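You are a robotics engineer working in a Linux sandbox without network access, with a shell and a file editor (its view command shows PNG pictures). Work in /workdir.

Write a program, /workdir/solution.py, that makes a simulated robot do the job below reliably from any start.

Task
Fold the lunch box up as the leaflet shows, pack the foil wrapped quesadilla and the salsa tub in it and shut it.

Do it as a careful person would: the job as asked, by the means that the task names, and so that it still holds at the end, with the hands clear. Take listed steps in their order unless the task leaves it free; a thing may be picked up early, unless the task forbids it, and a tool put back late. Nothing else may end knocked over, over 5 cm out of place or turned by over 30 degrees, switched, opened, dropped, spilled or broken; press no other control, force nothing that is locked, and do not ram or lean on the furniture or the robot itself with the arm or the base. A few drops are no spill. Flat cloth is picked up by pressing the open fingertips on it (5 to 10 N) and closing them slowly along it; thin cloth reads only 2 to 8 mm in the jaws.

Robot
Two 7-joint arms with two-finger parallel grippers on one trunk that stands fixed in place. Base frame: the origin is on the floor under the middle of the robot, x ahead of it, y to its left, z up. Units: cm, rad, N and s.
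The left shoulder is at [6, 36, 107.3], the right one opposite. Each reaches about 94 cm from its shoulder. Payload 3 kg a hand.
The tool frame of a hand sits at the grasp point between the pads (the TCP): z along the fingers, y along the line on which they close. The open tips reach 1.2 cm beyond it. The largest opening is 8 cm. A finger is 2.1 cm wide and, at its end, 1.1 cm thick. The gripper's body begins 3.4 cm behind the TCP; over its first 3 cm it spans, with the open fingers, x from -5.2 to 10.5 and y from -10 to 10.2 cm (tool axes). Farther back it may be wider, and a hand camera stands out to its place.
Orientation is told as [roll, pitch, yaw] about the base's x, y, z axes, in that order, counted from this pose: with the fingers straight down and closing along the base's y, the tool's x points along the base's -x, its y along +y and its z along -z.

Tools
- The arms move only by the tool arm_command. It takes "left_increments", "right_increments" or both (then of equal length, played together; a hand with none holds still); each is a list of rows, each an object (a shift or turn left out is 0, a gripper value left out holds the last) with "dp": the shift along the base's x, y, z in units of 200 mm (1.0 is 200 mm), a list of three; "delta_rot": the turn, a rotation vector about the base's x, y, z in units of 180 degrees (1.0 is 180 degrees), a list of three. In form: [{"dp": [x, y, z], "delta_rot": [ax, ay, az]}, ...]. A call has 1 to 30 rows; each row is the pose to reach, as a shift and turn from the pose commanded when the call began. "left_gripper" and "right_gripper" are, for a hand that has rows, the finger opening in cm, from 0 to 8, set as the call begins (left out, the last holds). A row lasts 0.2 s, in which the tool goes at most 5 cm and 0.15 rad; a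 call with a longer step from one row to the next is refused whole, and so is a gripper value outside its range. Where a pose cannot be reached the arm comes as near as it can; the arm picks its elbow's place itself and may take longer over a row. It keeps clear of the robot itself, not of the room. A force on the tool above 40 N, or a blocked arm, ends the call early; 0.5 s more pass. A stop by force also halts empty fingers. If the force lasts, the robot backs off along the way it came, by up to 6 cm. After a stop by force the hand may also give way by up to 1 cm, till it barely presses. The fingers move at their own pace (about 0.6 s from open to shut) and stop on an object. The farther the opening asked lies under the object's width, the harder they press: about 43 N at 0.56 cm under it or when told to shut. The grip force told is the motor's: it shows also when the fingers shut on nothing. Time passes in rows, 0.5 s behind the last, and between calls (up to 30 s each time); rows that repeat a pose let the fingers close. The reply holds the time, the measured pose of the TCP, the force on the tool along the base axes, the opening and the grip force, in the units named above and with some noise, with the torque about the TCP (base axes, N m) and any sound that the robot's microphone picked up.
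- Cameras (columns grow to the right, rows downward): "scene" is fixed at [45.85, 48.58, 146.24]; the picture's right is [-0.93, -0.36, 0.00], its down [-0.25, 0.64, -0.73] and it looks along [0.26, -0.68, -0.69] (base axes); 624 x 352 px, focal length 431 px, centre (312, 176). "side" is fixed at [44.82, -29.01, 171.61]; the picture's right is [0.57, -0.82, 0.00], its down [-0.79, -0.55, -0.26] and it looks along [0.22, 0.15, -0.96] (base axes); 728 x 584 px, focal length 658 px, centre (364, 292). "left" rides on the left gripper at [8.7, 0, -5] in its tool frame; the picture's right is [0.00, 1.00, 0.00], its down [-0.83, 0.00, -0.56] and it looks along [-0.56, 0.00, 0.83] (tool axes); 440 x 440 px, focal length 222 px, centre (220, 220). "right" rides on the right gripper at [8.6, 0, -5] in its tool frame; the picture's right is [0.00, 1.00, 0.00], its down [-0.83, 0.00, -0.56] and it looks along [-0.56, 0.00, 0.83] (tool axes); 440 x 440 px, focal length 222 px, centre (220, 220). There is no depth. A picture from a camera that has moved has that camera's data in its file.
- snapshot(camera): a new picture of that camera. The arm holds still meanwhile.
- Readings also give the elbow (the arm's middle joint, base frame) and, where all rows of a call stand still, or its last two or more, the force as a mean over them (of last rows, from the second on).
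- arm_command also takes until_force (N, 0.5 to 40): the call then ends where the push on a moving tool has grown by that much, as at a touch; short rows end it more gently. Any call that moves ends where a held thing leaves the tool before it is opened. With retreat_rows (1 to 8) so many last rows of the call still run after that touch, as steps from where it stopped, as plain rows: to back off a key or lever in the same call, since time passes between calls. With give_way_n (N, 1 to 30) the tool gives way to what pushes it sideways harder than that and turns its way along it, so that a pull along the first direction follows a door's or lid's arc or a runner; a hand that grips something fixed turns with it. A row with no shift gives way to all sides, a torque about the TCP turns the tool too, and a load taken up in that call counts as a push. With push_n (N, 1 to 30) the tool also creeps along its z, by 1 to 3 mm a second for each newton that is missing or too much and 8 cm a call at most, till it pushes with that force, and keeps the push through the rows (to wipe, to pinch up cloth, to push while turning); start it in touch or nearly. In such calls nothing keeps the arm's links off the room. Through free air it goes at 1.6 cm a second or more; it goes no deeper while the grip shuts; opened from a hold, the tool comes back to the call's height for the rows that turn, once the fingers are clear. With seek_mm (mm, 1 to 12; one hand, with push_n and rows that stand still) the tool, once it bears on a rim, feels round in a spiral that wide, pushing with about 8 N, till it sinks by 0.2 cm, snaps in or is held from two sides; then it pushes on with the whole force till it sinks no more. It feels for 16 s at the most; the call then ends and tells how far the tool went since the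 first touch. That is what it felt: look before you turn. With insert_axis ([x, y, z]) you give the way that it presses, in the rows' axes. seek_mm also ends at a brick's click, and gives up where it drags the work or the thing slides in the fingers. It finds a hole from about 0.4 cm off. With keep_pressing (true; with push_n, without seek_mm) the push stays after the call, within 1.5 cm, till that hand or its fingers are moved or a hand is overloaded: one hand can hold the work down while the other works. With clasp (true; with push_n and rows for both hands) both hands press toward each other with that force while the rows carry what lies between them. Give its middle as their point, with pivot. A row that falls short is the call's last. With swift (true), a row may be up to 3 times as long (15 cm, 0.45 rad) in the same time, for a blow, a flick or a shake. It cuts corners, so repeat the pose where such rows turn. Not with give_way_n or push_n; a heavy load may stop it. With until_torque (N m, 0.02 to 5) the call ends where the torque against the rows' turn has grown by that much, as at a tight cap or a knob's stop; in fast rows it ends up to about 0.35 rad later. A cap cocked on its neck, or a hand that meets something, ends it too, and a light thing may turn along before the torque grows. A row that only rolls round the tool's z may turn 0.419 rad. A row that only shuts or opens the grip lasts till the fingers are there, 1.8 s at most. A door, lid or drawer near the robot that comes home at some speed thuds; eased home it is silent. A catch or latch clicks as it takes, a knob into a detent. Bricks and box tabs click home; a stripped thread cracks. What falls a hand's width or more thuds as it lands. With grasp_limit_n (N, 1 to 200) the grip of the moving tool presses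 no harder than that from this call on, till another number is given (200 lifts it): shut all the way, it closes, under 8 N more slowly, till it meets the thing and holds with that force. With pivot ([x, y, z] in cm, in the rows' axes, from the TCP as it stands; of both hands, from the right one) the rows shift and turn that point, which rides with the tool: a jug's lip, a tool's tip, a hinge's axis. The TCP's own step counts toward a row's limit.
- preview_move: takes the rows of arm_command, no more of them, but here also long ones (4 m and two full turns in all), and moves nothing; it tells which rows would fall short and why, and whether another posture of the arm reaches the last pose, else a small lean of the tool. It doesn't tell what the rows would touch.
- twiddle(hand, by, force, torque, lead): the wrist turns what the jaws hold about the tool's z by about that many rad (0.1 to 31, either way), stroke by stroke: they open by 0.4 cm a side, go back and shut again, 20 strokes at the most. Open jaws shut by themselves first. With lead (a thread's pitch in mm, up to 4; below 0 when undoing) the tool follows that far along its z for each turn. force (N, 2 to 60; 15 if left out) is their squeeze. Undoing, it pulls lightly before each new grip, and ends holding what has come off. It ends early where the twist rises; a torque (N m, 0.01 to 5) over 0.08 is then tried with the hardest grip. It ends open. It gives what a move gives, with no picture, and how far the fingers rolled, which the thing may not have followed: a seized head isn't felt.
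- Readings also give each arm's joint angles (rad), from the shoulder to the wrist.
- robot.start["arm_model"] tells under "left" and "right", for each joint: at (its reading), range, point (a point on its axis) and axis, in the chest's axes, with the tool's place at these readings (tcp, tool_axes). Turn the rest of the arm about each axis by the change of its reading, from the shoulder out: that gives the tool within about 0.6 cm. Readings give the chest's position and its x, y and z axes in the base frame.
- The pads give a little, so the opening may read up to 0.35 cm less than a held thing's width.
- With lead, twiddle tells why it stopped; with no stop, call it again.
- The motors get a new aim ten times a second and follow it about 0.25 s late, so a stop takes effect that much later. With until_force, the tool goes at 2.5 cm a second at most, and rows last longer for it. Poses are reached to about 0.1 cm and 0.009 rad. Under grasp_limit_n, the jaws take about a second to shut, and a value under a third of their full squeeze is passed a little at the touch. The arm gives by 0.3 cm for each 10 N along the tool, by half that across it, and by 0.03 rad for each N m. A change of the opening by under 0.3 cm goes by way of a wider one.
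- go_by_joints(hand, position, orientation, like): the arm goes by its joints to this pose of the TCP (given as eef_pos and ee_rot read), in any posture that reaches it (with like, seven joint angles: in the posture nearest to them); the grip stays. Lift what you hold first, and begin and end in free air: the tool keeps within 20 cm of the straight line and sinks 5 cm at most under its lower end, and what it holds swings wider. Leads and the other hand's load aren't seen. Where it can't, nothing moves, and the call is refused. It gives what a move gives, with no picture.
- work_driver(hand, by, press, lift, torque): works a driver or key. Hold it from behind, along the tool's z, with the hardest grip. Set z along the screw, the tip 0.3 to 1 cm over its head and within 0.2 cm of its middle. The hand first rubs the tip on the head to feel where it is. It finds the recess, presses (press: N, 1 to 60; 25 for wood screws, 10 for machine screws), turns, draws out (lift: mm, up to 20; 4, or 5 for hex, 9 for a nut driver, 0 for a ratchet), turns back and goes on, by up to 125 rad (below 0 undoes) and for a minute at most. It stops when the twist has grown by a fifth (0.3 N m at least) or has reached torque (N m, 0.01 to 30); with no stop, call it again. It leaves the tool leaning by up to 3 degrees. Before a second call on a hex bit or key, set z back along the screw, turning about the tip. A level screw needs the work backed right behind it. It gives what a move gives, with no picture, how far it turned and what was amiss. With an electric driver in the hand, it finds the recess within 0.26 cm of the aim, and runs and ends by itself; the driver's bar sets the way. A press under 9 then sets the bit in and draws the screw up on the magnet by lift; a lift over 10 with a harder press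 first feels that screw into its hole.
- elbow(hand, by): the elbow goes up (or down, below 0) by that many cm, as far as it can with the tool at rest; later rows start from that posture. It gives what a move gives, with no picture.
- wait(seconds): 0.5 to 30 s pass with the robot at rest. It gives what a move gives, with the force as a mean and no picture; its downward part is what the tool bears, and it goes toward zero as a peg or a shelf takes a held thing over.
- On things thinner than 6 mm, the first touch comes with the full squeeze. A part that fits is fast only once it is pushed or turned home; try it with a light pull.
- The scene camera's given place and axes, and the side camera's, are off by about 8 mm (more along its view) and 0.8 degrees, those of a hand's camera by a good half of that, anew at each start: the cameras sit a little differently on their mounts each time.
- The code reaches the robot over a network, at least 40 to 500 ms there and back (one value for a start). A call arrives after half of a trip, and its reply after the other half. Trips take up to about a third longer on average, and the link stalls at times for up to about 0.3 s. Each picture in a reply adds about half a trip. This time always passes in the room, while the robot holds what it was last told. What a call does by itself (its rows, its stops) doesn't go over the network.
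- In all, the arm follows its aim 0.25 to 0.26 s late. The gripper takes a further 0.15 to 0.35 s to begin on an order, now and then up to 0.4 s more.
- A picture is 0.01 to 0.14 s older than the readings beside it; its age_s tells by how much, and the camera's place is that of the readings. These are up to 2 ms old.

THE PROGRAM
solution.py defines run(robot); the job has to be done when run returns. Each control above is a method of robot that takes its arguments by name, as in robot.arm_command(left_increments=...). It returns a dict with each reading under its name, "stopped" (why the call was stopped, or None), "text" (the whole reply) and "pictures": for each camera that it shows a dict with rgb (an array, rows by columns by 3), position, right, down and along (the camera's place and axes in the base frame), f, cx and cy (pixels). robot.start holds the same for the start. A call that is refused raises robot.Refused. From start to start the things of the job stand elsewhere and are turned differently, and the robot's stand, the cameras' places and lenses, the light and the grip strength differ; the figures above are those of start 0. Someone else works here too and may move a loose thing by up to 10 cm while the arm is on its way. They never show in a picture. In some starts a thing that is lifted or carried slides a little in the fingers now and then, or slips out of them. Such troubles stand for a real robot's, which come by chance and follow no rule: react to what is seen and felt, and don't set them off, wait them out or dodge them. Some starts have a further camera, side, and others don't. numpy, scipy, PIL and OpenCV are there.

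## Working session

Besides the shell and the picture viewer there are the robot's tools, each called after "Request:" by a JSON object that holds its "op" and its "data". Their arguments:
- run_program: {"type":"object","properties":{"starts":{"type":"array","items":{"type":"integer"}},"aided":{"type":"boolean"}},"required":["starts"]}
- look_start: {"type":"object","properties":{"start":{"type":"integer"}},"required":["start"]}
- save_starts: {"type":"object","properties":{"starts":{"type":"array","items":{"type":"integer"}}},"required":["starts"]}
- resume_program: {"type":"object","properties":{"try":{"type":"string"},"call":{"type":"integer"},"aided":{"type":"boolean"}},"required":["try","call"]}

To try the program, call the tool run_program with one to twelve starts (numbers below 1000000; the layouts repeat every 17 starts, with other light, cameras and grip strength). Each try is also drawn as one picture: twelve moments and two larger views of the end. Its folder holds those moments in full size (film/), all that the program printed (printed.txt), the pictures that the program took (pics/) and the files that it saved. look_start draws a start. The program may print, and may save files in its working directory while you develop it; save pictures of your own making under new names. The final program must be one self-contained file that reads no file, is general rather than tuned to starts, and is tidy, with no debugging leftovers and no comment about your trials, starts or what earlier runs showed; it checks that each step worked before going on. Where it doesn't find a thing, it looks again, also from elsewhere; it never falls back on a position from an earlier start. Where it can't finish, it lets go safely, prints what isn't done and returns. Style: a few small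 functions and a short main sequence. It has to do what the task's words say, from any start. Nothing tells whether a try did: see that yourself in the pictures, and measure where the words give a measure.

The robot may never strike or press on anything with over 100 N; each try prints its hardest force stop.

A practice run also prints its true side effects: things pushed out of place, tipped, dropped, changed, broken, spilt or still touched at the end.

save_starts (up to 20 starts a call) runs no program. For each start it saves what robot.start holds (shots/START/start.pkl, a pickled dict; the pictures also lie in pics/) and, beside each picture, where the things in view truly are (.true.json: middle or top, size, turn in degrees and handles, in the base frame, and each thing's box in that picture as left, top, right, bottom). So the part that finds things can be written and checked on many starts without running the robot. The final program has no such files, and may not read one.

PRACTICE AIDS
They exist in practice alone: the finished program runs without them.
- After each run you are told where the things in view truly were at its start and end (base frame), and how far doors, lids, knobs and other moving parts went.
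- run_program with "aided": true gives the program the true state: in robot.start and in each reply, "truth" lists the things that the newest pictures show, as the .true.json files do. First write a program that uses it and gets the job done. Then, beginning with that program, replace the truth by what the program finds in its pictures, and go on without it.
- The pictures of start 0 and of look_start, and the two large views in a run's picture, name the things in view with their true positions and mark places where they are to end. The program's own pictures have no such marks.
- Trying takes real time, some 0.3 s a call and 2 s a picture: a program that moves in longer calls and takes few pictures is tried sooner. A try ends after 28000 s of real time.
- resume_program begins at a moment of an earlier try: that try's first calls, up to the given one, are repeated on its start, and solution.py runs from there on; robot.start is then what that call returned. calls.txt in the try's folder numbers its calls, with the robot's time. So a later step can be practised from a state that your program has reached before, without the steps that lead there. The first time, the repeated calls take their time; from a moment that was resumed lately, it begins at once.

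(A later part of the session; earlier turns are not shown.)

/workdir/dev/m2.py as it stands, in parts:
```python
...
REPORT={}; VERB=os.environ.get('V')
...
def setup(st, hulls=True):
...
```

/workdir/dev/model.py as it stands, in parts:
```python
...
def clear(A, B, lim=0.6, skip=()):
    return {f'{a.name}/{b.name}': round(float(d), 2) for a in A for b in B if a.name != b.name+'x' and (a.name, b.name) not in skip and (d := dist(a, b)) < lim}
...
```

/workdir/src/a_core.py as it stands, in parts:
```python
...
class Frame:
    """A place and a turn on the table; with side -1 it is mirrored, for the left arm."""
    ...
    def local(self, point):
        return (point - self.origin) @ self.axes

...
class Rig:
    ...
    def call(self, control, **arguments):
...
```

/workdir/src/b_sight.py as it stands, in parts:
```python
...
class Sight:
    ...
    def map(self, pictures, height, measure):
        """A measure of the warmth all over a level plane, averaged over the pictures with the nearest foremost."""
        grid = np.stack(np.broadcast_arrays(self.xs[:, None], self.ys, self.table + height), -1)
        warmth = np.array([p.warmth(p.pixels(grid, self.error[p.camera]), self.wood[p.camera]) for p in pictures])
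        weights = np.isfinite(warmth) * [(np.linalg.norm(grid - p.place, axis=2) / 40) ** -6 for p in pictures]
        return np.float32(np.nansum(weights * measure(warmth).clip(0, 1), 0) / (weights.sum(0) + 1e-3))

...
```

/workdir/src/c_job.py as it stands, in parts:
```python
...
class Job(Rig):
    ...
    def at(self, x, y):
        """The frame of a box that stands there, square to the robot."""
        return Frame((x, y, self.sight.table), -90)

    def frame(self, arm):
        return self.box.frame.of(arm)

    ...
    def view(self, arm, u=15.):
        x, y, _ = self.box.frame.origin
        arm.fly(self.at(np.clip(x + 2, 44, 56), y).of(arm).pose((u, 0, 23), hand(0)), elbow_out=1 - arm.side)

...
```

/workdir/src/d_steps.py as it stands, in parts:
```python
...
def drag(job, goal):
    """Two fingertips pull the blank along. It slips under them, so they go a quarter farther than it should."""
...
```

```bash
cd /workdir && sed -n '/== 6 /,$p' runs/089_start14/log.txt | cut -c1-220; grep -B1 STOP runs/089_start14/log.txt | cut -c1-200
```

```text
== 6 crease_right_flap t 334.6
[196] hold_box:15 l[5.6 -5.9 4.1] F[-1.1 -0.3 8.5] g0.27 r[13.2 3.8 24.1] F[0.3 0.1 -0.2] g0.00 | BW=59 FW=82 RBE=70 RFE=77 @53.2,-9.9,-92
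[197] hold_box:15 l[5.6 -5.9 4.1] F[-0.8 -1.1 6.9] g0.27 r[14.9 2.7 24.2] F[0.4 0.1 0.0] g0.00 | BW=59 FW=82 RBE=70 RFE=77 @53.2,-9.9,-92
[198] hold_box:15 l[5.6 -5.9 4.1] F[-0.8 -1.1 6.9] g0.27 | BW=59 FW=82 RBE=70 RFE=77 @53.2,-9.9,-92
   FIT hold_box:15 lunch box q=0.79 err [-0.    0.11 -0.02] -0.2 prior [-0.01  0.16] back 62/59
[199] swing_front:4 l[5.7 -6.1 4.1] F[-1.0 -2.1 6.7] g0.27 | BW=59 FW=78 RBE=70 RFE=77 @53.2,-9.9,-92
[200] crease_flap:14 l[6.3 -5.8 8.1] F[1.4 1.2 1.2] g0.27 | BW=60 FW=59 LOW=2 RBE=70 RFE=77 @53.0,-10.5,-91 tilt20
[201] crease_flap:15 l[6.2 -5.8 8.1] F[-0.6 1.1 0.9] g0.27 r[22.7 -2.7 11.6] F[0.6 0.1 -0.5] g0.00 | BW=60 FW=58 LOW=2 RBE=70 RFE=77 @52.9,-10.5,-92 tilt20
[202] crease_flap:15 r[22.9 -2.7 8.6] F[0.6 0.2 -0.6] g0.00 | BW=60 FW=59 LOW=2 RBE=70 RFE=77 @52.9,-10.5,-92 tilt20
[203] crease_flap:16 l[6.3 -5.9 8.1] F[3.9 -1.1 -0.6] g0.27 r[19.2 -2.8 3.7] F[4.2 0.8 -0.3] g0.00 | BW=60 FW=59 LOW=2 RBE=70 RFE=77 @53.0,-10.4,-92 tilt20
[204] crease_flap:18 l[5.8 -6.1 4.1] F[0.6 -1.0 6.4] g0.27 r[16.4 -3.5 4.7] F[-0.1 0.2 -0.3] g0.00 | BW=60 FW=77 RBE=70 RFE=77 RIW=9 ROW=32 RWT=10 @53.4,-9.9,-91
[205] crease_flap:20 l[5.7 -6.1 4.1] F[0.4 -0.0 6.2] g0.27 r[12.5 -3.3 9.1] F[0.5 0.4 0.0] g0.00 | BW=60 FW=77 RBE=77 RFE=83 RIW=6 ROW=68 RWT=7 @53.4,-9.9,-91
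[206] swing_front:4 l[5.7 -6.5 4.0] F[0.7 -0.2 5.3] g0.27 | BW=60? FW=71 RBE=77 RFE=81 RIW=5 ROW=68 RWT=6 @53.3,-9.9,-92
[207] crease_flap:23 l[5.7 -6.6 4.0] F[0.4 0.7 3.2] g0.27 r[21.5 -3.1 12.4] F[-0.4 0.1 0.4] g0.00 | BW=60 FW=71 RBE=70 RFE=77 ROW=42 @53.3,-10.0,-92
[208] swing_front:4 l[5.7 -5.9 4.1] F[-2.4 -0.2 5.4] g0.27 | BW=60 FW=81 RBE=70? RFE=77 ROW=42 @53.3,-10.0,-92
[209] crease_flap:25 l[5.7 -5.9 4.1] F[-0.5 0.1 5.1] g0.27 r[21.3 -3.1 24.1] F[0.3 -0.5 -0.7] g0.00 | BW=60 FW=81 RBE=70 RFE=77 ROW=42 @53.3,-9.9,-92
[210] crease_flap:25 l[5.7 -5.9 4.1] F[-0.0 -1.0 6.8] g0.27 r[14.9 2.6 24.1] F[0.8 -0.1 -0.8] g0.00 | BW=60 FW=81 RBE=70? RFE=77 ROW=42 @53.3,-9.9,-92
[211] crease_flap:25 l[5.7 -5.9 4.1] F[-0.0 -1.0 6.8] g0.27 | BW=60 FW=81 RBE=70? RFE=77 ROW=42 @53.3,-9.9,-92
   FIT crease_flap:25 lunch box q=0.77 err [ 0.01  0.09 -0.02] -0.0 prior [-0.    0.01] right side 44/42 back 63/60
== 7 fold_left_ears t 363.6
[212] release:2 l[5.7 -6.5 4.1] F[0.3 0.7 -0.2] g2.48 | BW=60 FW=59 RBE=70 RFE=77 ROW=42 @53.8,-10.0,-93 tilt2
[213] release:2 l[8.9 -7.6 9.9] F[-0.8 0.3 0.5] g2.47 r[14.8 2.6 24.2] F[-0.1 0.4 -0.3] g0.00 | BW=61 FW=56 RBE=70? RFE=77 ROW=42? @53.8,-9.9,-94
[214] hold_box:9 l[8.7 -7.5 24.2] F[-0.9 0.2 -0.7] g2.47 | BW=61? FW=56 RBE=70 RFE=77 ROW=41 @53.8,-9.9,-94
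[215] hold_box:9 l[22.7 -3.4 24.2] F[-0.4 0.2 0.2] g2.47 | BW=61? FW=56? RBE=70 RFE=77 ROW=41 @53.8,-9.9,-94
[216] hold_box:10 r[14.8 2.7 24.2] F[-0.1 0.3 -0.9] g0.00 | BW=61? FW=56? RBE=70 RFE=77 ROW=41 @53.8,-9.9,-94
[217] hold_box:10 | BW=61? FW=56? RBE=70 RFE=77 ROW=41 @53.8,-9.9,-94
   FIT hold_box:10 lunch box q=0.80 err [ 0.04  0.02 -0.02] 0.4 prior [ 0.04 -0.41] front 56/56 back 64/61
[218] take_hold:3 r[14.8 2.7 24.2] F[0.1 -0.8 0.4] g6.01 | BW=61? FW=56? RBE=70 RFE=77 ROW=41 @53.8,-9.9,-94
[219] take_hold:3 r[3.7 -6.9 10.0] F[0.5 0.2 -0.4] g6.01 | BW=61 FW=56 RBE=70 RFE=77 ROW=41 @53.8,-9.9,-94
[220] take_hold:3 r[3.7 -7.0 7.1] F[-0.5 -0.3 -1.1] g6.01 | BW=61 FW=56 RBE=70 RFE=77 ROW=41 @53.8,-9.9,-94
[221] take_hold:4 r[3.8 -6.2 3.9] F[-0.0 0.1 0.8] g6.01 | BW=61 FW=56 RBE=70 RFE=77 ROW=41 @53.8,-9.9,-94
[222] take_hold:4 r[3.7 -6.1 3.9] F[-0.4 -0.3 -0.1] g6.01 | BW=61 FW=56 RBE=70 RFE=77 ROW=41 @53.8,-9.9,-94
[223] take_hold:6 r[3.6 -6.5 3.9] F[1.1 -0.9 -0.7] g3.00 | BW=61 FW=56 RBE=70 RFE=77 ROW=41 @54.1,-9.9,-93
[224] take_hold:7 r[3.6 -6.3 4.1] F[2.1 -1.7 7.8] g0.25 | BW=61 FW=76 RBE=70 RFE=77 ROW=41 @53.9,-9.9,-93
[225] take_hold:8 r[3.6 -6.3 4.1] F[0.5 0.3 1.0] g0.25 | BW=61 FW=75 RBE=70 RFE=77 ROW=41 @53.8,-9.9,-93
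[226] swing_front:4 r[3.6 -6.0 4.3] F[-0.5 0.4 0.5] g0.25 | BW=61 FW=79 RBE=70 RFE=77 ROW=41 @53.8,-9.9,-93 tilt1
[227] hold_box:15 l[15.2 1.2 24.2] F[-0.6 0.1 -0.4] g2.47 r[3.5 -6.0 4.3] F[-0.6 -0.5 0.5] g0.25 | BW=62 FW=79 RBE=70 RFE=77 ROW=41 @53.8,-10.0,-93
[228] hold_box:15 | BW=62 FW=79 RBE=70 RFE=77 ROW=41 @53.8,-10.0,-93
   FIT hold_box:15 lunch box q=0.76 err [ 0.02  0.19 -0.02] 0.2 prior [-0.06  0.01] back 64/62
[229] fold_ear:5 l[15.2 1.2 24.2] F[0.1 -0.2 -0.5] g0.00 | BW=62 FW=79 RBE=70 RFE=77 ROW=41 @53.8,-10.0,-93
[230] fold_ear:5 l[14.7 -9.1 9.0] F[0.6 -0.6 -1.0] g0.00 | BW=62 FW=79 RBE=70 RFE=77 ROW=41 @53.8,-10.0,-93
[231] fold_ear:6 l[11.7 -9.0 3.0] F[-0.3 -0.4 -0.2] g0.00 | BW=62 FW=79 RBE=70 RFE=77 ROW=41 @53.8,-10.0,-93
[232] fold_ear:7 l[6.7 -2.3 3.9] F[0.5 0.4 0.1] g0.00 | BW=62 FW=79 LFE=148 RBE=70 RFE=77 ROW=41 @53.8,-10.0,-93
[233] fold_ear:9 l[12.0 -3.5 8.7] F[0.3 0.4 -0.4] g0.00 | BW=62 FW=79 LFE=77 RBE=70 RFE=77 ROW=41 @53.8,-10.0,-93
== 8 lock_right_side t 401.4
[234] hold_box:15 l[11.7 -3.3 24.0] F[0.4 -0.1 0.1] g0.00 | BW=62 FW=79 LFE=77 RBE=70 RFE=77 ROW=41 @53.8,-10.0,-93
[235] hold_box:15 l[15.1 1.2 24.2] F[0.0 0.3 -0.5] g0.00 | BW=62 FW=79 LFE=77 RBE=70 RFE=77 ROW=41 @53.8,-10.0,-94
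[236] hold_box:15 | BW=62 FW=79 LFE=77 RBE=70 RFE=77 ROW=41 @53.8,-10.0,-93
   FIT hold_box:15 lunch box q=0.68 err [ 0.04  0.16 -0.02] 0.2 prior [0.02 0.19] back 65/62
[237] swing_front:4 r[3.7 -5.2 4.4] F[-0.6 -0.4 0.3] g0.25 | BW=63 FW=89 LFE=77 RBE=70 RFE=83 ROW=38 @53.9,-9.9,-94 tilt1
[238] lock_right_side:8 l[15.0 1.0 24.2] F[-0.3 0.5 0.4] g6.18 r[3.7 -5.3 4.4] F[-0.5 0.2 1.0] g0.25 | BW=63 FW=88 LFE=77 RBE=70 RFE=83 ROW=38 @54.0,-9.9,-94 tilt1
[239] lock_right_side:8 l[14.7 7.9 12.8] F[0.4 -0.2 -0.6] g6.18 | BW=63 FW=88 LFE=77 RBE=70 RFE=83 ROW=38 @54.0,-9.9,-93 tilt1
[240] lock_right_side:8 l[15.0 7.9 9.0] F[-0.1 -0.2 0.7] g6.18 | BW=63? FW=88 LFE=77 RBE=70 RFE=83 ROW=38 @54.0,-9.9,-93 tilt1
[241] lock_right_side:9 l[8.8 3.1 7.2] F[0.1 0.5 -0.3] g6.20 | BW=85 FW=89 LFE=77 LLW=2 RBE=77 RFE=82 ROW=34 @53.9,-9.9,-93 tilt1
[242] lock_right_side:10 l[8.8 2.4 6.5] F[3.9 3.2 4.0] g6.23 r[3.6 -5.3 4.3] F[2.7 -2.9 -1.1] g0.25 | BW=88 FW=89 LFE=77 LLW=2 LID=2 RBE=77 RFE=81 ROW=25 @53.9,-10.1,-94
[243] lock_right_side:10 l[8.8 2.4 6.3] F[6.6 6.6 7.3] g6.28 r[3.6 -5.2 4.3] F[4.5 -3.8 -0.6] g0.25 | BW=88 FW=89 LFE=77 LLW=2 RBE=77 RFE=80 ROW=21 @53.8,-10.1,-94
[244] lock_right_side:11 l[8.7 2.3 5.2] F[6.8 1.2 10.7] g6.25 r[3.6 -5.2 4.3] F[5.4 -4.0 -0.5] g0.25 | BW=89 FW=90 LFE=77 LLW=2 RBE=77 RFE=79 ROW=18 @53.8,-10.1,-94
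[245] release:2 l[8.8 2.4 5.0] F[3.9 2.4 14.6] g6.25 r[3.3 -4.8 4.4] F[0.5 -0.4 1.1] g2.45 | BW=88 FW=91 LFE=77 LLW=2 LOW=2 LID=-3 RBE=70 RFE=79 ROW=14 @53.5,-10.4,-95 tilt2
[246] release:2 l[8.9 2.4 4.8] F[2.4 3.8 13.1] g6.19 r[3.5 -4.6 11.4] F[0.2 0.4 -0.6] g2.45 | BW=88 FW=92 LBE=2 LFE=77 LOW=2 RBE=70 RFE=79 ROW=14? @53.4,-10.5,-96 tilt2
[247] lock_right_side:13 l[8.8 2.6 4.7] F[0.7 4.5 15.1] g6.19 r[3.4 -4.4 24.2] F[0.7 0.3 -0.6] g2.45 | BW=87 FW=92 LBE=3 LFE=77 RBE=70 RFE=79? ROW=14? @53.2,-10.5,-96 tilt1
[248] lock_right_side:13 l[8.8 2.6 4.7] F[2.3 2.7 15.8] g6.19 r[14.2 4.3 24.2] F[1.0 0.9 0.6] g2.45 | BW=87 FW=92 LBE=3 LFE=77 RBE=70 RFE=79? ROW=14? @53.2,-10.5,-96 tilt1
[249] lock_right_side:13 l[8.8 2.6 4.7] F[2.3 2.7 15.8] g6.19 | BW=87 FW=92 LBE=3 LFE=77 RBE=70 RFE=79? ROW=14? @53.2,-10.5,-96 tilt1
   FIT lock_right_side:13 lunch box q=0.86 err [-0.03  0.1  -0.02] -0.7 prior [-0.52  0.71] front 94/92 back 89/87 right side 5/14
[250] roll_in:11 l[8.8 2.6 4.7] F[2.6 3.3 15.4] g6.18 r[14.1 4.3 24.2] F[-0.3 -0.4 0.3] g5.07 | BW=87 FW=92 LBE=3 LFE=77 RBE=70 RFE=79? ROW=14? @53.2,-10.5,-96 tilt1
[251] roll_in:11 l[8.8 2.5 4.6] F[1.9 4.8 15.7] g6.18 r[24.4 -0.9 3.9] F[0.6 -1.2 -0.2] g5.07 | BW=87 FW=92 LBE=3 LFE=77 RBE=70? RFE=79? ROW=2 @53.2,-10.5,-96 tilt1
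[252] roll_in:11 l[8.8 3.1 4.7] F[0.7 0.7 2.6] g6.23 r[24.4 -0.4 2.4] F[-1.5 -1.4 3.5] g5.04 | BW=81 FW=88 LBE=2 LFE=75 RBE=70? RFE=79? ROW=14 @52.7,-10.5,-96
   STOP stopped in row 2 (right hand): the force on the tool passed its limit at 40 N (the readings are from after the stop); the commande | 
   FAILED check:2 stopped in row 2 (right hand): the force on the tool passed its limit at 40 N (the readings are from after the stop); the commanded pose is now the measured one
[52] put:4 r[30.5 -24.8 2.3] F[-0.9 0.2 0.9] g4.11 |  @46.9,-7.0,-74
   STOP stopped in row 6 (right hand): the force on the tool changed by as much as was asked; the commanded pose now lies on the row's lin | 
--
[67] drag:27 l[10.4 6.2 1.5] F[-0.7 -0.6 2.6] g1.43 r[10.3 5.4 1.5] F[0.8 -0.3 1.6] g0.00 |  @38.6,-8.4,-83
   STOP stopped in row 17 (left hand): the force on the tool passed its limit at 40 N (the readings are from after the stop); the commande | 
--
[252] roll_in:11 l[8.8 3.1 4.7] F[0.7 0.7 2.6] g6.23 r[24.4 -0.4 2.4] F[-1.5 -1.4 3.5] g5.04 | BW=81 FW=88 LBE=2 LFE=75 RBE=70? RFE=79? ROW=14 @52.7,-10.5,-96
   STOP stopped in row 2 (right hand): the force on the tool passed its limit at 40 N (the readings are from after the stop); the commande | 
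```

```bash
cd /workdir && sed -n '/== 3 /,$p' runs/089_start9/log.txt | grep -E "FIT|drag:2[47]|STOP|REF|FAIL" | cut -c1-200; tail -6 runs/089_start9/log.txt | cut -c1-200; ls runs | grep -E "^06[3-9]|^07"; for r in 063 073; do echo $r; sed -E 's/ [LR](BE|FE|IW|WT)=(8[7-9]|9[0-3])\??//g' runs/${r}_start14/log.txt | cut -c1-230 | head -40; done
```

```text
   FIT bring_to_edge:5 lunch box q=0.94 err [ 0.08 -0.   -0.02] -0.4 prior [ 0.24 -0.14]
[49] drag:24 l[10.4 -1.8 1.5] F[-3.3 -1.7 6.3] g0.02 r[5.4 16.9 1.5] F[-0.4 2.1 7.3] g0.00 |  @46.2,-4.6,165
[50] drag:27 l[9.0 -3.0 1.5] F[3.0 1.3 7.8] g0.02 r[0.9 19.5 1.5] F[4.9 0.1 8.5] g0.00 |  @45.5,-6.4,-162
   FIT bring_to_edge:5 lunch box q=0.86 err [ 0.06 -0.1  -0.02] 0.0 prior [-0.13 -0.06]
[61] drag:24 l[10.5 -2.3 1.5] F[-0.9 -2.2 7.0] g0.02 r[5.1 16.9 1.5] F[1.4 0.2 8.3] g0.00 |  @45.5,-6.5,-162
[62] drag:27 l[10.6 -2.1 1.5] F[-0.1 -0.4 0.8] g0.02 r[4.6 17.1 1.5] F[-0.3 0.9 2.7] g1.41 |  @45.2,-6.5,-160
   STOP stopped in row 3 (right hand): the force on the tool passed its limit at 40 N (the readings are from after the stop); the commande | 
   FAILED check:2 stopped in row 3 (right hand): the force on the tool passed its limit at 40 N (the readings are from after the stop); the commanded pose is now the measured one
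   FIT bring_to_edge:5 lunch box q=0.87 err [ 0.03 -0.06 -0.02] -0.5 prior [-0.41  0.05]
[73] drag:24 l[10.5 -1.9 1.5] F[-1.7 -3.3 6.4] g0.02 r[5.2 16.9 1.5] F[0.8 0.9 5.1] g0.02 |  @45.2,-6.5,-159
[74] drag:27 l[10.8 -1.7 1.5] F[-0.6 -0.3 0.2] g0.02 r[4.9 17.2 1.5] F[0.0 -0.8 0.1] g0.02 |  @44.9,-6.5,-157
   STOP stopped in row 3 (right hand): the force on the tool passed its limit at 40 N (the readings are from after the stop); the commande | 
   FAILED check:2 stopped in row 3 (right hand): the force on the tool passed its limit at 40 N (the readings are from after the stop); the commanded pose is now the measured one
   FIT bring_to_edge:5 lunch box q=0.86 err [ 0.01 -0.04 -0.02] -0.4 prior [-0.32  0.03]
   FAILED drag:22 the robot refused: it found no way there; nothing moved
   REFUSED drag:22 the robot refused: it found no way there; nothing moved
[80] bring_to_edge:5 |  @44.9,-6.5,-157
[81] bring_to_edge:5 |  @44.9,-6.5,-157
   FIT bring_to_edge:5 lunch box q=0.86 err [ 0.01 -0.04 -0.02] -0.4 prior [-0.32  0.03]
[82] drag:22 l[10.2 7.5 9.2] F[-0.8 0.2 1.1] g0.02 |  @44.9,-6.5,-157
   FAILED drag:22 the robot refused: it found no way there; nothing moved
   REFUSED drag:22 the robot refused: it found no way there; nothing moved
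063_start14
064_start14
065_start14
066_start14
067_start14
068_start14
069_start14
070_start14
071_start14
072_start14
073_start14
074_start14
075_start14
076_start14
077_start14
078_start14
079_start14
063
[0] start: l[44.26 -4.29 78.21] F[-0.1 0.8 7.9] g0.29 r[52.66 -24.40 83.86] F[1.2 0.0 -0.1] g2.51 | FW=81 RBE=73 RFE=79 @50.2,-9.9,-90
[1] lifted: l[-5.76 -6.19 7.64] F[-0.8 0.0 0.2] g0.27 e[-0.02 -0.13 -0.53] 0.5d r[14.44 2.66 9.83] F[-0.1 0.1 0.5] g2.51 ql[0.6 0.6 -0.1 2.3 -1.1 -0.5 0.1] | FW=61 LOW=2 RBE=72 RFE=79 @49.7,-10.3,-90 tilt18
[6] level: l[-5.84 -6.16 4.06] F[-2.7 -1.1 13.5] g0.24 e[-0.10 -0.10 0.19] 0.7d r[16.40 -3.05 4.81] F[1.0 -0.0 -0.3] g0.01 ql[0.7 0.6 -0.1 2.3 -1.0 -0.4 0.0] | BW=64 FW=78 RBE=72 RFE=79 RIW=8 ROW=32 RWT=9 @50.0,-9.7,-90
[7] flap 70: l[-5.81 -6.18 4.05] F[-1.5 -0.1 7.7] g0.24 e[-0.07 -0.12 0.18] 0.2d r[12.47 -2.93 9.11] F[1.5 0.2 -0.1] g0.01 ql[0.7 0.6 -0.1 2.3 -1.0 -0.4 0.0] | BW=64? FW=77 RBE=77 RFE=82 RIW=6 ROW=67 RWT=7 @50.0,-9.8,-90
[9] flap top: l[-5.75 -6.61 3.93] F[-0.3 -3.1 16.0] g0.24 e[-0.01 -0.17 0.17] 0.2d r[7.00 -3.01 10.00] F[2.3 -0.3 -0.4] g0.01 ql[1.0 0.7 -0.3 2.4 -0.7 -0.5 -0.1] | BW=64? FW=71 RBE=104 RFE=110 RIW=10 ROW=97 RWT=12 @49.9,-9.9,-90
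[10] flap free: l[-5.70 -6.58 3.93] F[1.1 -0.7 14.9] g0.24 e[0.04 -0.14 0.17] 0.3d r[21.55 -3.01 12.43] F[0.7 -0.3 0.0] g0.01 ql[1.0 0.7 -0.3 2.4 -0.7 -0.5 -0.1] | BW=64 FW=71 RBE=73 RFE=79 ROW=46 @49.9,-9.9,-90
[16] both: l[43.99 -4.42 78.07] F[0.4 0.0 13.7] g0.26 e[-0.08 -0.16 0.18] 0.1d r[44.09 -13.67 77.89] F[-1.7 0.7 0.3] g0.28 | BW=64 FW=80 RBE=72 RFE=79 ROW=46 @50.0,-10.0,-90
[21] front 90: l[9.88 -2.47 3.94] F[1.8 -0.7 -1.6] g0.00 r[-3.61 -5.87 3.94] F[-1.2 0.8 1.4] g0.28 | BW=65 FW=79 RBE=72 RFE=79 ROW=46 @50.1,-10.0,-90
[22] front top: l[6.72 -2.34 3.89] F[0.5 0.2 0.3] g0.00 r[-3.63 -5.88 3.88] F[-0.6 -0.6 0.5] g0.28 e[0.01 0.07 -0.14] 0.5d | BW=65 FW=80 LFE=146 RBE=72 RFE=79 ROW=46 @50.0,-9.9,-90
[23] front free: l[12.91 -3.83 9.50] F[-0.1 0.4 -0.2] g0.00 e[0.22 -0.03 0.12] 0.3d | BW=65 FW=80 LFE=74 RBE=72 RFE=79 ROW=46 @50.0,-9.9,-90
[24] behind: l[11.77 14.33 2.65] F[6.7 0.8 1.7] g7.01 e[0.33 0.10 0.26] 0.3d r[-3.89 -5.85 3.90] F[-5.2 -0.7 2.8] g0.28 e[-0.25 0.10 -0.12] 1.3d | BW=66 FW=80 LFE=74 LLW=7 RBE=72 RFE=79 ROW=46 @50.2,-10.5,-92
[25] back 50: l[14.74 6.42 3.30] F[0.2 0.2 0.5] g7.00 e[-0.12 -0.12 0.12] 0.2d r[-3.62 -5.86 3.90] F[-1.4 -0.4 0.2] g0.28 e[0.02 0.09 -0.12] 0.5d | BW=66? FW=80 LBE=43 LFE=74 RBE=73 RFE=79 ROW=44 @50.0,-9.9,-90
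[26] back 90: l[11.03 2.55 4.28] F[4.9 1.4 0.3] g2.52 e[0.12 0.03 0.08] 0.9d r[-3.82 -5.87 3.91] F[-4.2 -1.4 2.7] g0.28 e[-0.18 0.08 -0.11] 0.7d | BW=80 FW=80 LBE=82 LFE=74 LLW=7 RBE=74 RFE=79 ROW=41 @50.1,-10.3,-91
[27] back top: l[7.64 3.66 4.29] F[9.6 1.7 1.1] g2.52 e[0.52 0.08 0.13] 1.1d r[-4.01 -5.73 4.00] F[-8.9 1.9 5.0] g0.55 e[-0.37 0.22 -0.02] 1.7d | BW=82 FW=80 LBE=109 LFE=74 LLW=11 RBE=76 RFE=79 ROW=40 @50.8,-11.4,-101 tilt2
[28] back free: l[14.41 2.45 9.84] F[0.7 0.7 -0.5] g2.53 r[-3.61 -5.86 3.87] F[-0.3 0.2 -0.2] g0.25 e[0.03 0.09 -0.15] 0.5d | BW=82? FW=80 LBE=54 LFE=74 RBE=73 RFE=79 ROW=40 @50.0,-10.0,-90
[29] ears done: r[-3.51 -5.34 3.97] F[-0.3 -0.5 4.9] g0.25 e[0.13 -0.07 -0.11] 0.2d | BW=68 FW=90 LBE=54 LFE=74 RBE=72 RFE=84 ROW=40 @49.9,-9.9,-90
[33] forward: l[8.95 3.08 7.10] F[0.4 0.9 -0.2] g6.23 r[-3.53 -5.35 3.97] F[-0.6 -0.8 2.2] g0.25 e[0.11 -0.08 -0.11] 0.2d | BW=83 FW=90 LBE=54 LFE=74 LLW=2 RBE=76 RFE=85 ROW=39 @49.9,-9.9,-90
[35] above: l[8.57 2.49 6.15] F[7.0 3.2 2.7] g6.31 e[0.18 0.14 -0.07] 0.4d r[-3.67 -5.38 3.95] F[-4.6 -0.9 3.3] g0.25 e[-0.03 -0.11 -0.13] 0.7d | BW=89 FW=90 LBE=54 LFE=74 RBE=83 RFE=85 ROW=38 @49.9,-10.2,-91
[36] pressed: l[8.18 2.35 4.87] F[2.5 3.2 11.7] g6.25 r[-3.62 -5.34 3.94] F[-2.8 -0.6 4.1] g0.25 e[0.02 -0.07 -0.14] 0.5d | BW=89 FW=91 LBE=54 LFE=77 RBE=83 RFE=86 ROW=38 @49.9,-10.1,-91
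[38] let go: l[-8.09 2.35 4.66] F[-1.4 2.0 15.4] g6.23 e[0.09 -0.00 -0.21] 0.4d r[3.85 -5.40 10.07] F[1.0 0.6 0.1] g2.46 | BW=87 FW=93 LBE=54 LFE=78 RBE=81 ROW=38 @49.8,-10.1,-91
[41] flap 88: l[-8.25 2.40 4.61] F[-1.1 2.8 15.0] g6.25 e[0.07 -0.01 -0.26] 0.3d r[10.38 -1.39 10.36] F[0.2 1.0 -0.9] g0.00 e[0.00 0.11 0.13] 0.1d | BW=87 FW=93? LBE=54 LFE=78 RIW=3 ROW=84 RWT=4 @49.7,-10.1,-91 tilt1
[42] b 50: l[-8.30 2.39 4.59] F[-1.6 0.8 14.8] g6.25 e[0.02 -0.02 -0.28] 0.4d r[6.03 -1.50 9.60] F[1.1 1.7 1.2] g0.00 | BW=87 FW=93? LBE=54 LFE=79 LOW=2 RIW=13 ROW=90 RWT=37 @49.7,-10.1,-91 tilt2
[43] b 85: l[-8.18 2.42 4.58] F[0.4 2.1 15.1] g6.26 e[0.14 0.01 -0.29] 0.3d r[8.38 0.20 7.21] F[9.4 -5.1 16.8] g5.59 e[0.30 0.20 0.55] 1.0d | BW=87 FW=93? LBE=54 LFE=79 RBE=85 RIW=-2 ROW=60 RWT=32 @49.7,-10.1,-91
[44] b 105: l[-8.52 2.47 4.57] F[-7.3 1.1 15.4] g6.27 e[-0.20 0.07 -0.30] 0.5d r[8.55 0.29 5.84] F[18.0 1.9 16.5] g5.80 e[0.69 0.29 0.53] 1.7d | BW=86 FW=93? LBE=54 LFE=81 RBE=81 RIW=-39 ROW=40 @49.8,-9.6,-90
   STOP stopped in row 6 (right hand): the force on the tool passed its limit at 48 N (the readings are from after the stop); the commanded pose is now the measured one
[45] HALT: l[52.51 -1.58 78.63] F[1.2 0.7 4.7] g6.27 r[50.07 -17.46 80.41] F[-0.4 0.3 0.0] g5.55 | BW=85 FW=93? LBE=54 LFE=81 RBE=84 RIW=-68 ROW=58 RWT=112 @49.7,-9.6,-90
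[]
073
closer [ 7.83 -0.82  3.15] [-1.7 -0.2 -1.3] L 4.9 g 1.39 gf 0.8 [89.5, 67.8, 106.2, 91.7, 90.0] 
clamp up [ 7.81 -0.79  2.33] [-0.3  0.3  0. ] L 0.7 g 1.38 gf 1.1 [89.6, 66.0, 107.9, 87.4, 88.5] 
pinch [ 7.99 -0.94  2.33] [-0.69  0.31  0.1 ] L 0.8 g 0.94 gf 4.2 [90.1, 67.5, 112.4, 87.4, 88.2] 
push [ 7.98 -0.86  1.83] [ 3.5  -5.66 29.  ] L -0.2 g 0.94 gf 5.6 [90.0, 90.9, 89.7, 87.0, 88.1] heard: click, click
pinch [ 7.99 -0.94  1.95] [0.1 1.2 8.2] L 1.3 g 0.93 gf 3.9 [89.8, 90.6, 90.0, 87.2, 88.0] 
push [ 7.98 -0.91  1.86] [ 2.4 -3.  28.9] L -0.1 g 0.93 gf 4.1 [89.9, 90.6, 90.0, 87.2, 88.0] 
clamp up [ 8.1  -0.95  1.95] [-1.3 -1.1 10.9] L 1.0 g 1.44 gf 0.1 [89.4, 89.4, 89.8, 87.1, 88.0] 
clamp up [ 8.1  -0.95  1.96] [-1.2 -0.7  9.9] L -0.6 g 1.44 gf 0.0 [89.4, 89.4, 89.8, 87.1, 88.0] 
clamp up [ 8.1  -0.95  1.96] [-0.9  0.1 10.8] L 0.2 g 1.44 gf 0.1 [89.4, 89.4, 89.8, 87.1, 88.0] 
clamp up [ 8.1  -0.95  1.96] [-1.3  0.5 10.3] L 0.0 g 1.44 gf 0.0 [89.4, 89.4, 89.8, 87.1, 88.0] 
clamp up [ 8.1  -0.94  1.96] [-1.2 -0.6  9.5] L 0.6 g 1.44 gf 0.0 [89.4, 89.4, 89.8, 87.1, 88.0] 
clamp up [ 8.1  -0.94  1.95] [-0.3 -1.  11.4] L 0.4 g 1.44 gf 0.0 [89.4, 89.4, 89.8, 87.1, 88.0] 
clamp up [ 8.1  -0.94  1.96] [-0.6 -0.2 10.2] L 0.1 g 1.44 gf 0.0 [89.4, 89.4, 89.8, 87.1, 88.0] 
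clamp up [ 8.1  -0.94  1.96] [-0.8 -0.9  9.8] L -0.3 g 1.44 gf 0.0 [89.4, 89.4, 89.8, 87.1, 88.0] 
pinch [ 8.01 -0.94  1.95] [-1.1  0.1 10.2] L -0.1 g 0.95 gf 3.9 [89.5, 89.8, 90.8, 87.1, 88.0] 
push [ 8.03 -0.93  1.85] [ 0.1 -2.9 28.6] L -0.3 g 0.95 gf 3.9 [89.5, 89.9, 90.6, 87.1, 88.0] 
open [ 8.03 -0.95  2.  ] [ 0.7 -0.5  1.6] L -0.3 g 3.04 gf 0.0 [89.4, 89.0, 90.2, 87.1, 88.0] 
```

```bash
cd /workdir && cat > /tmp/q.py <<'E'
import sys; sys.argv=['x']; src=open('/workdir/dev/m2.py').read().split("if __name__")[0]; exec(src)
from multiprocessing import Pool
def trial(a):
    yaw,x,y=a; job=setup(14,False); job.edge=x-14 if x<50 else 40; job.box.frame=Frame((x,y,74),yaw); m.hook=None
    for arm in job.arms: job.view(arm)
    REPORT.clear(); goal=job.at(max(job.edge+13,40),-11); out=[]; call=job.call
    def c(control,**k):
        r=call(control,**k); out.append((dict(m.worst),W,{h:m.q[h].copy() for h in m.q},{h:job.box.frame.local(m.cmd[h][0]) for h in m.q})); return r
    job.call=c; drag(job,goal); w=min(out,key=lambda o:o[0]['arms']); pr=out[-3]
    return a,w[0]['arms'],w[1][:7],'ymin',min(o[0]['elbow'] for o in out[3:]),'j6',min(o[0].get('j6',9) for o in out[-4:]),'sp',max(o[0]['speed'] for o in out[-4:]),'lim',min(o[0]['lim'] for o in out[-4:])[0],pr[3]['left'][:2],pr[3]['right'][:2]
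G=[(yaw,x,y) for yaw in (165,-170,-157,-140,-120,-60,-40,-20,0,15,32) for x,y in ((44,-7),(57,-11))]
with Pool(2) as p:
    for r in p.map(trial,G): print(*r)
E
python3 /tmp/q.py | sed 's/np.float64//'
```

```text
(165, 44, -7) ((5.2), 'fork', 'l7') drag:22 ymin -52.8 j6 0.02 sp 0.44 lim 0.08 [-10.5  -2. ] [ 5. 17.]
(165, 57, -11) ((5.0), 'fork', 'l7') drag:22 ymin -46.0 j6 0.18 sp 0.08 lim 0.42 [-10.5  -2. ] [ 5. 17.]
(-170, 44, -7) ((4.9), 'fork', 'fork') drag:23 ymin -47.6 j6 0.13 sp 0.2 lim 0.26 [-10.5  -2. ] [ 5. 17.]
(-170, 57, -11) ((6.7), 'fork', 'fork') drag:23 ymin -46.0 j6 0.29 sp 0.07 lim 0.63 [-10.5  -2. ] [ 5. 17.]
(-157, 44, -7) ((0.3), 'fork', 'fork') drag:27 ymin -47.8 j6 0.16 sp 0.34 lim 0.23 [-10.3   7.5] [10.3  7.5]
(-157, 57, -11) ((-1.9), 'fork', 'fork') drag:22 ymin -45.9 j6 0.24 sp 0.99 lim 0.03 [-10.3   7.5] [10.3  7.5]
(-140, 44, -7) ((3.1), 'fork', 'fork') drag:27 ymin -47.4 j6 0.13 sp 0.15 lim 0.29 [-10.3   7.5] [10.3  7.5]
(-140, 57, -11) ((4.5), 'fork', 'l7') drag:23 ymin -45.9 j6 0.29 sp 0.08 lim 0.42 [-10.3   7.5] [10.3  7.5]
(-120, 44, -7) ((4.9), 'fork', 'fork') drag:27 ymin -47.2 j6 0.17 sp 0.09 lim 0.41 [-10.3   7.5] [10.3  7.5]
(-120, 57, -11) ((3.9), 'fork', 'fork') drag:23 ymin -45.9 j6 0.36 sp 0.08 lim 0.62 [-10.3   7.5] [10.3  7.5]
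(-60, 44, -7) ((7.6), 'fork', 'l7') drag:29 ymin -47.0 j6 0.07 sp 0.33 lim 0.2 [-5. 17.] [10.5 -2. ]
(-60, 57, -11) ((6.1), 'fork', 'l7') drag:27 ymin -45.8 j6 0.23 sp 0.1 lim 0.48 [-5. 17.] [10.5 -2. ]
(-40, 44, -7) ((8.4), 'fork', 'fork') drag:27 ymin -46.9 j6 0.09 sp 0.29 lim 0.23 [-5. 17.] [10.5 -2. ]
(-40, 57, -11) ((7.0), 'fork', 'fork') drag:27 ymin -45.7 j6 0.25 sp 0.09 lim 0.52 [-5. 17.] [10.5 -2. ]
(-20, 44, -7) ((12.5), 'fork', 'fork') drag:29 ymin -46.4 j6 0.12 sp 0.11 lim 0.34 [-5. 17.] [10.5 -2. ]
(-20, 57, -11) ((10.2), 'fork', 'fork') drag:29 ymin -45.7 j6 0.29 sp 0.09 lim 0.64 [-5. 17.] [10.5 -2. ]
(0, 44, -7) ((7.7), 'fork', 'fork') drag:27 ymin -46.9 j6 0.16 sp 0.19 lim 0.34 [ 0. 19.] [ 0. -3.]
(0, 57, -11) ((5.4), 'fork', 'l7') drag:29 ymin -45.6 j6 0.31 sp 0.09 lim 0.63 [ 0. 19.] [ 0. -3.]
(15, 44, -7) ((11.5), 'fork', 'l7') drag:29 ymin -46.4 j6 0.14 sp 0.13 lim 0.37 [ 0. 19.] [-0. -3.]
(15, 57, -11) ((8.7), 'fork', 'l7') drag:29 ymin -45.7 j6 0.3 sp 0.09 lim 0.66 [ 0. 19.] [-0. -3.]
(32, 44, -7) ((8.3), 'fork', 'fork') drag:27 ymin -47.5 j6 0.14 sp 0.52 lim 0.21 [ 5. 17.] [-10.5  -2. ]
(32, 57, -11) ((6.5), 'fork', 'l7') drag:29 ymin -45.8 j6 0.22 sp 0.12 lim 0.49 [ 5. 17.] [-10.5  -2. ]
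```

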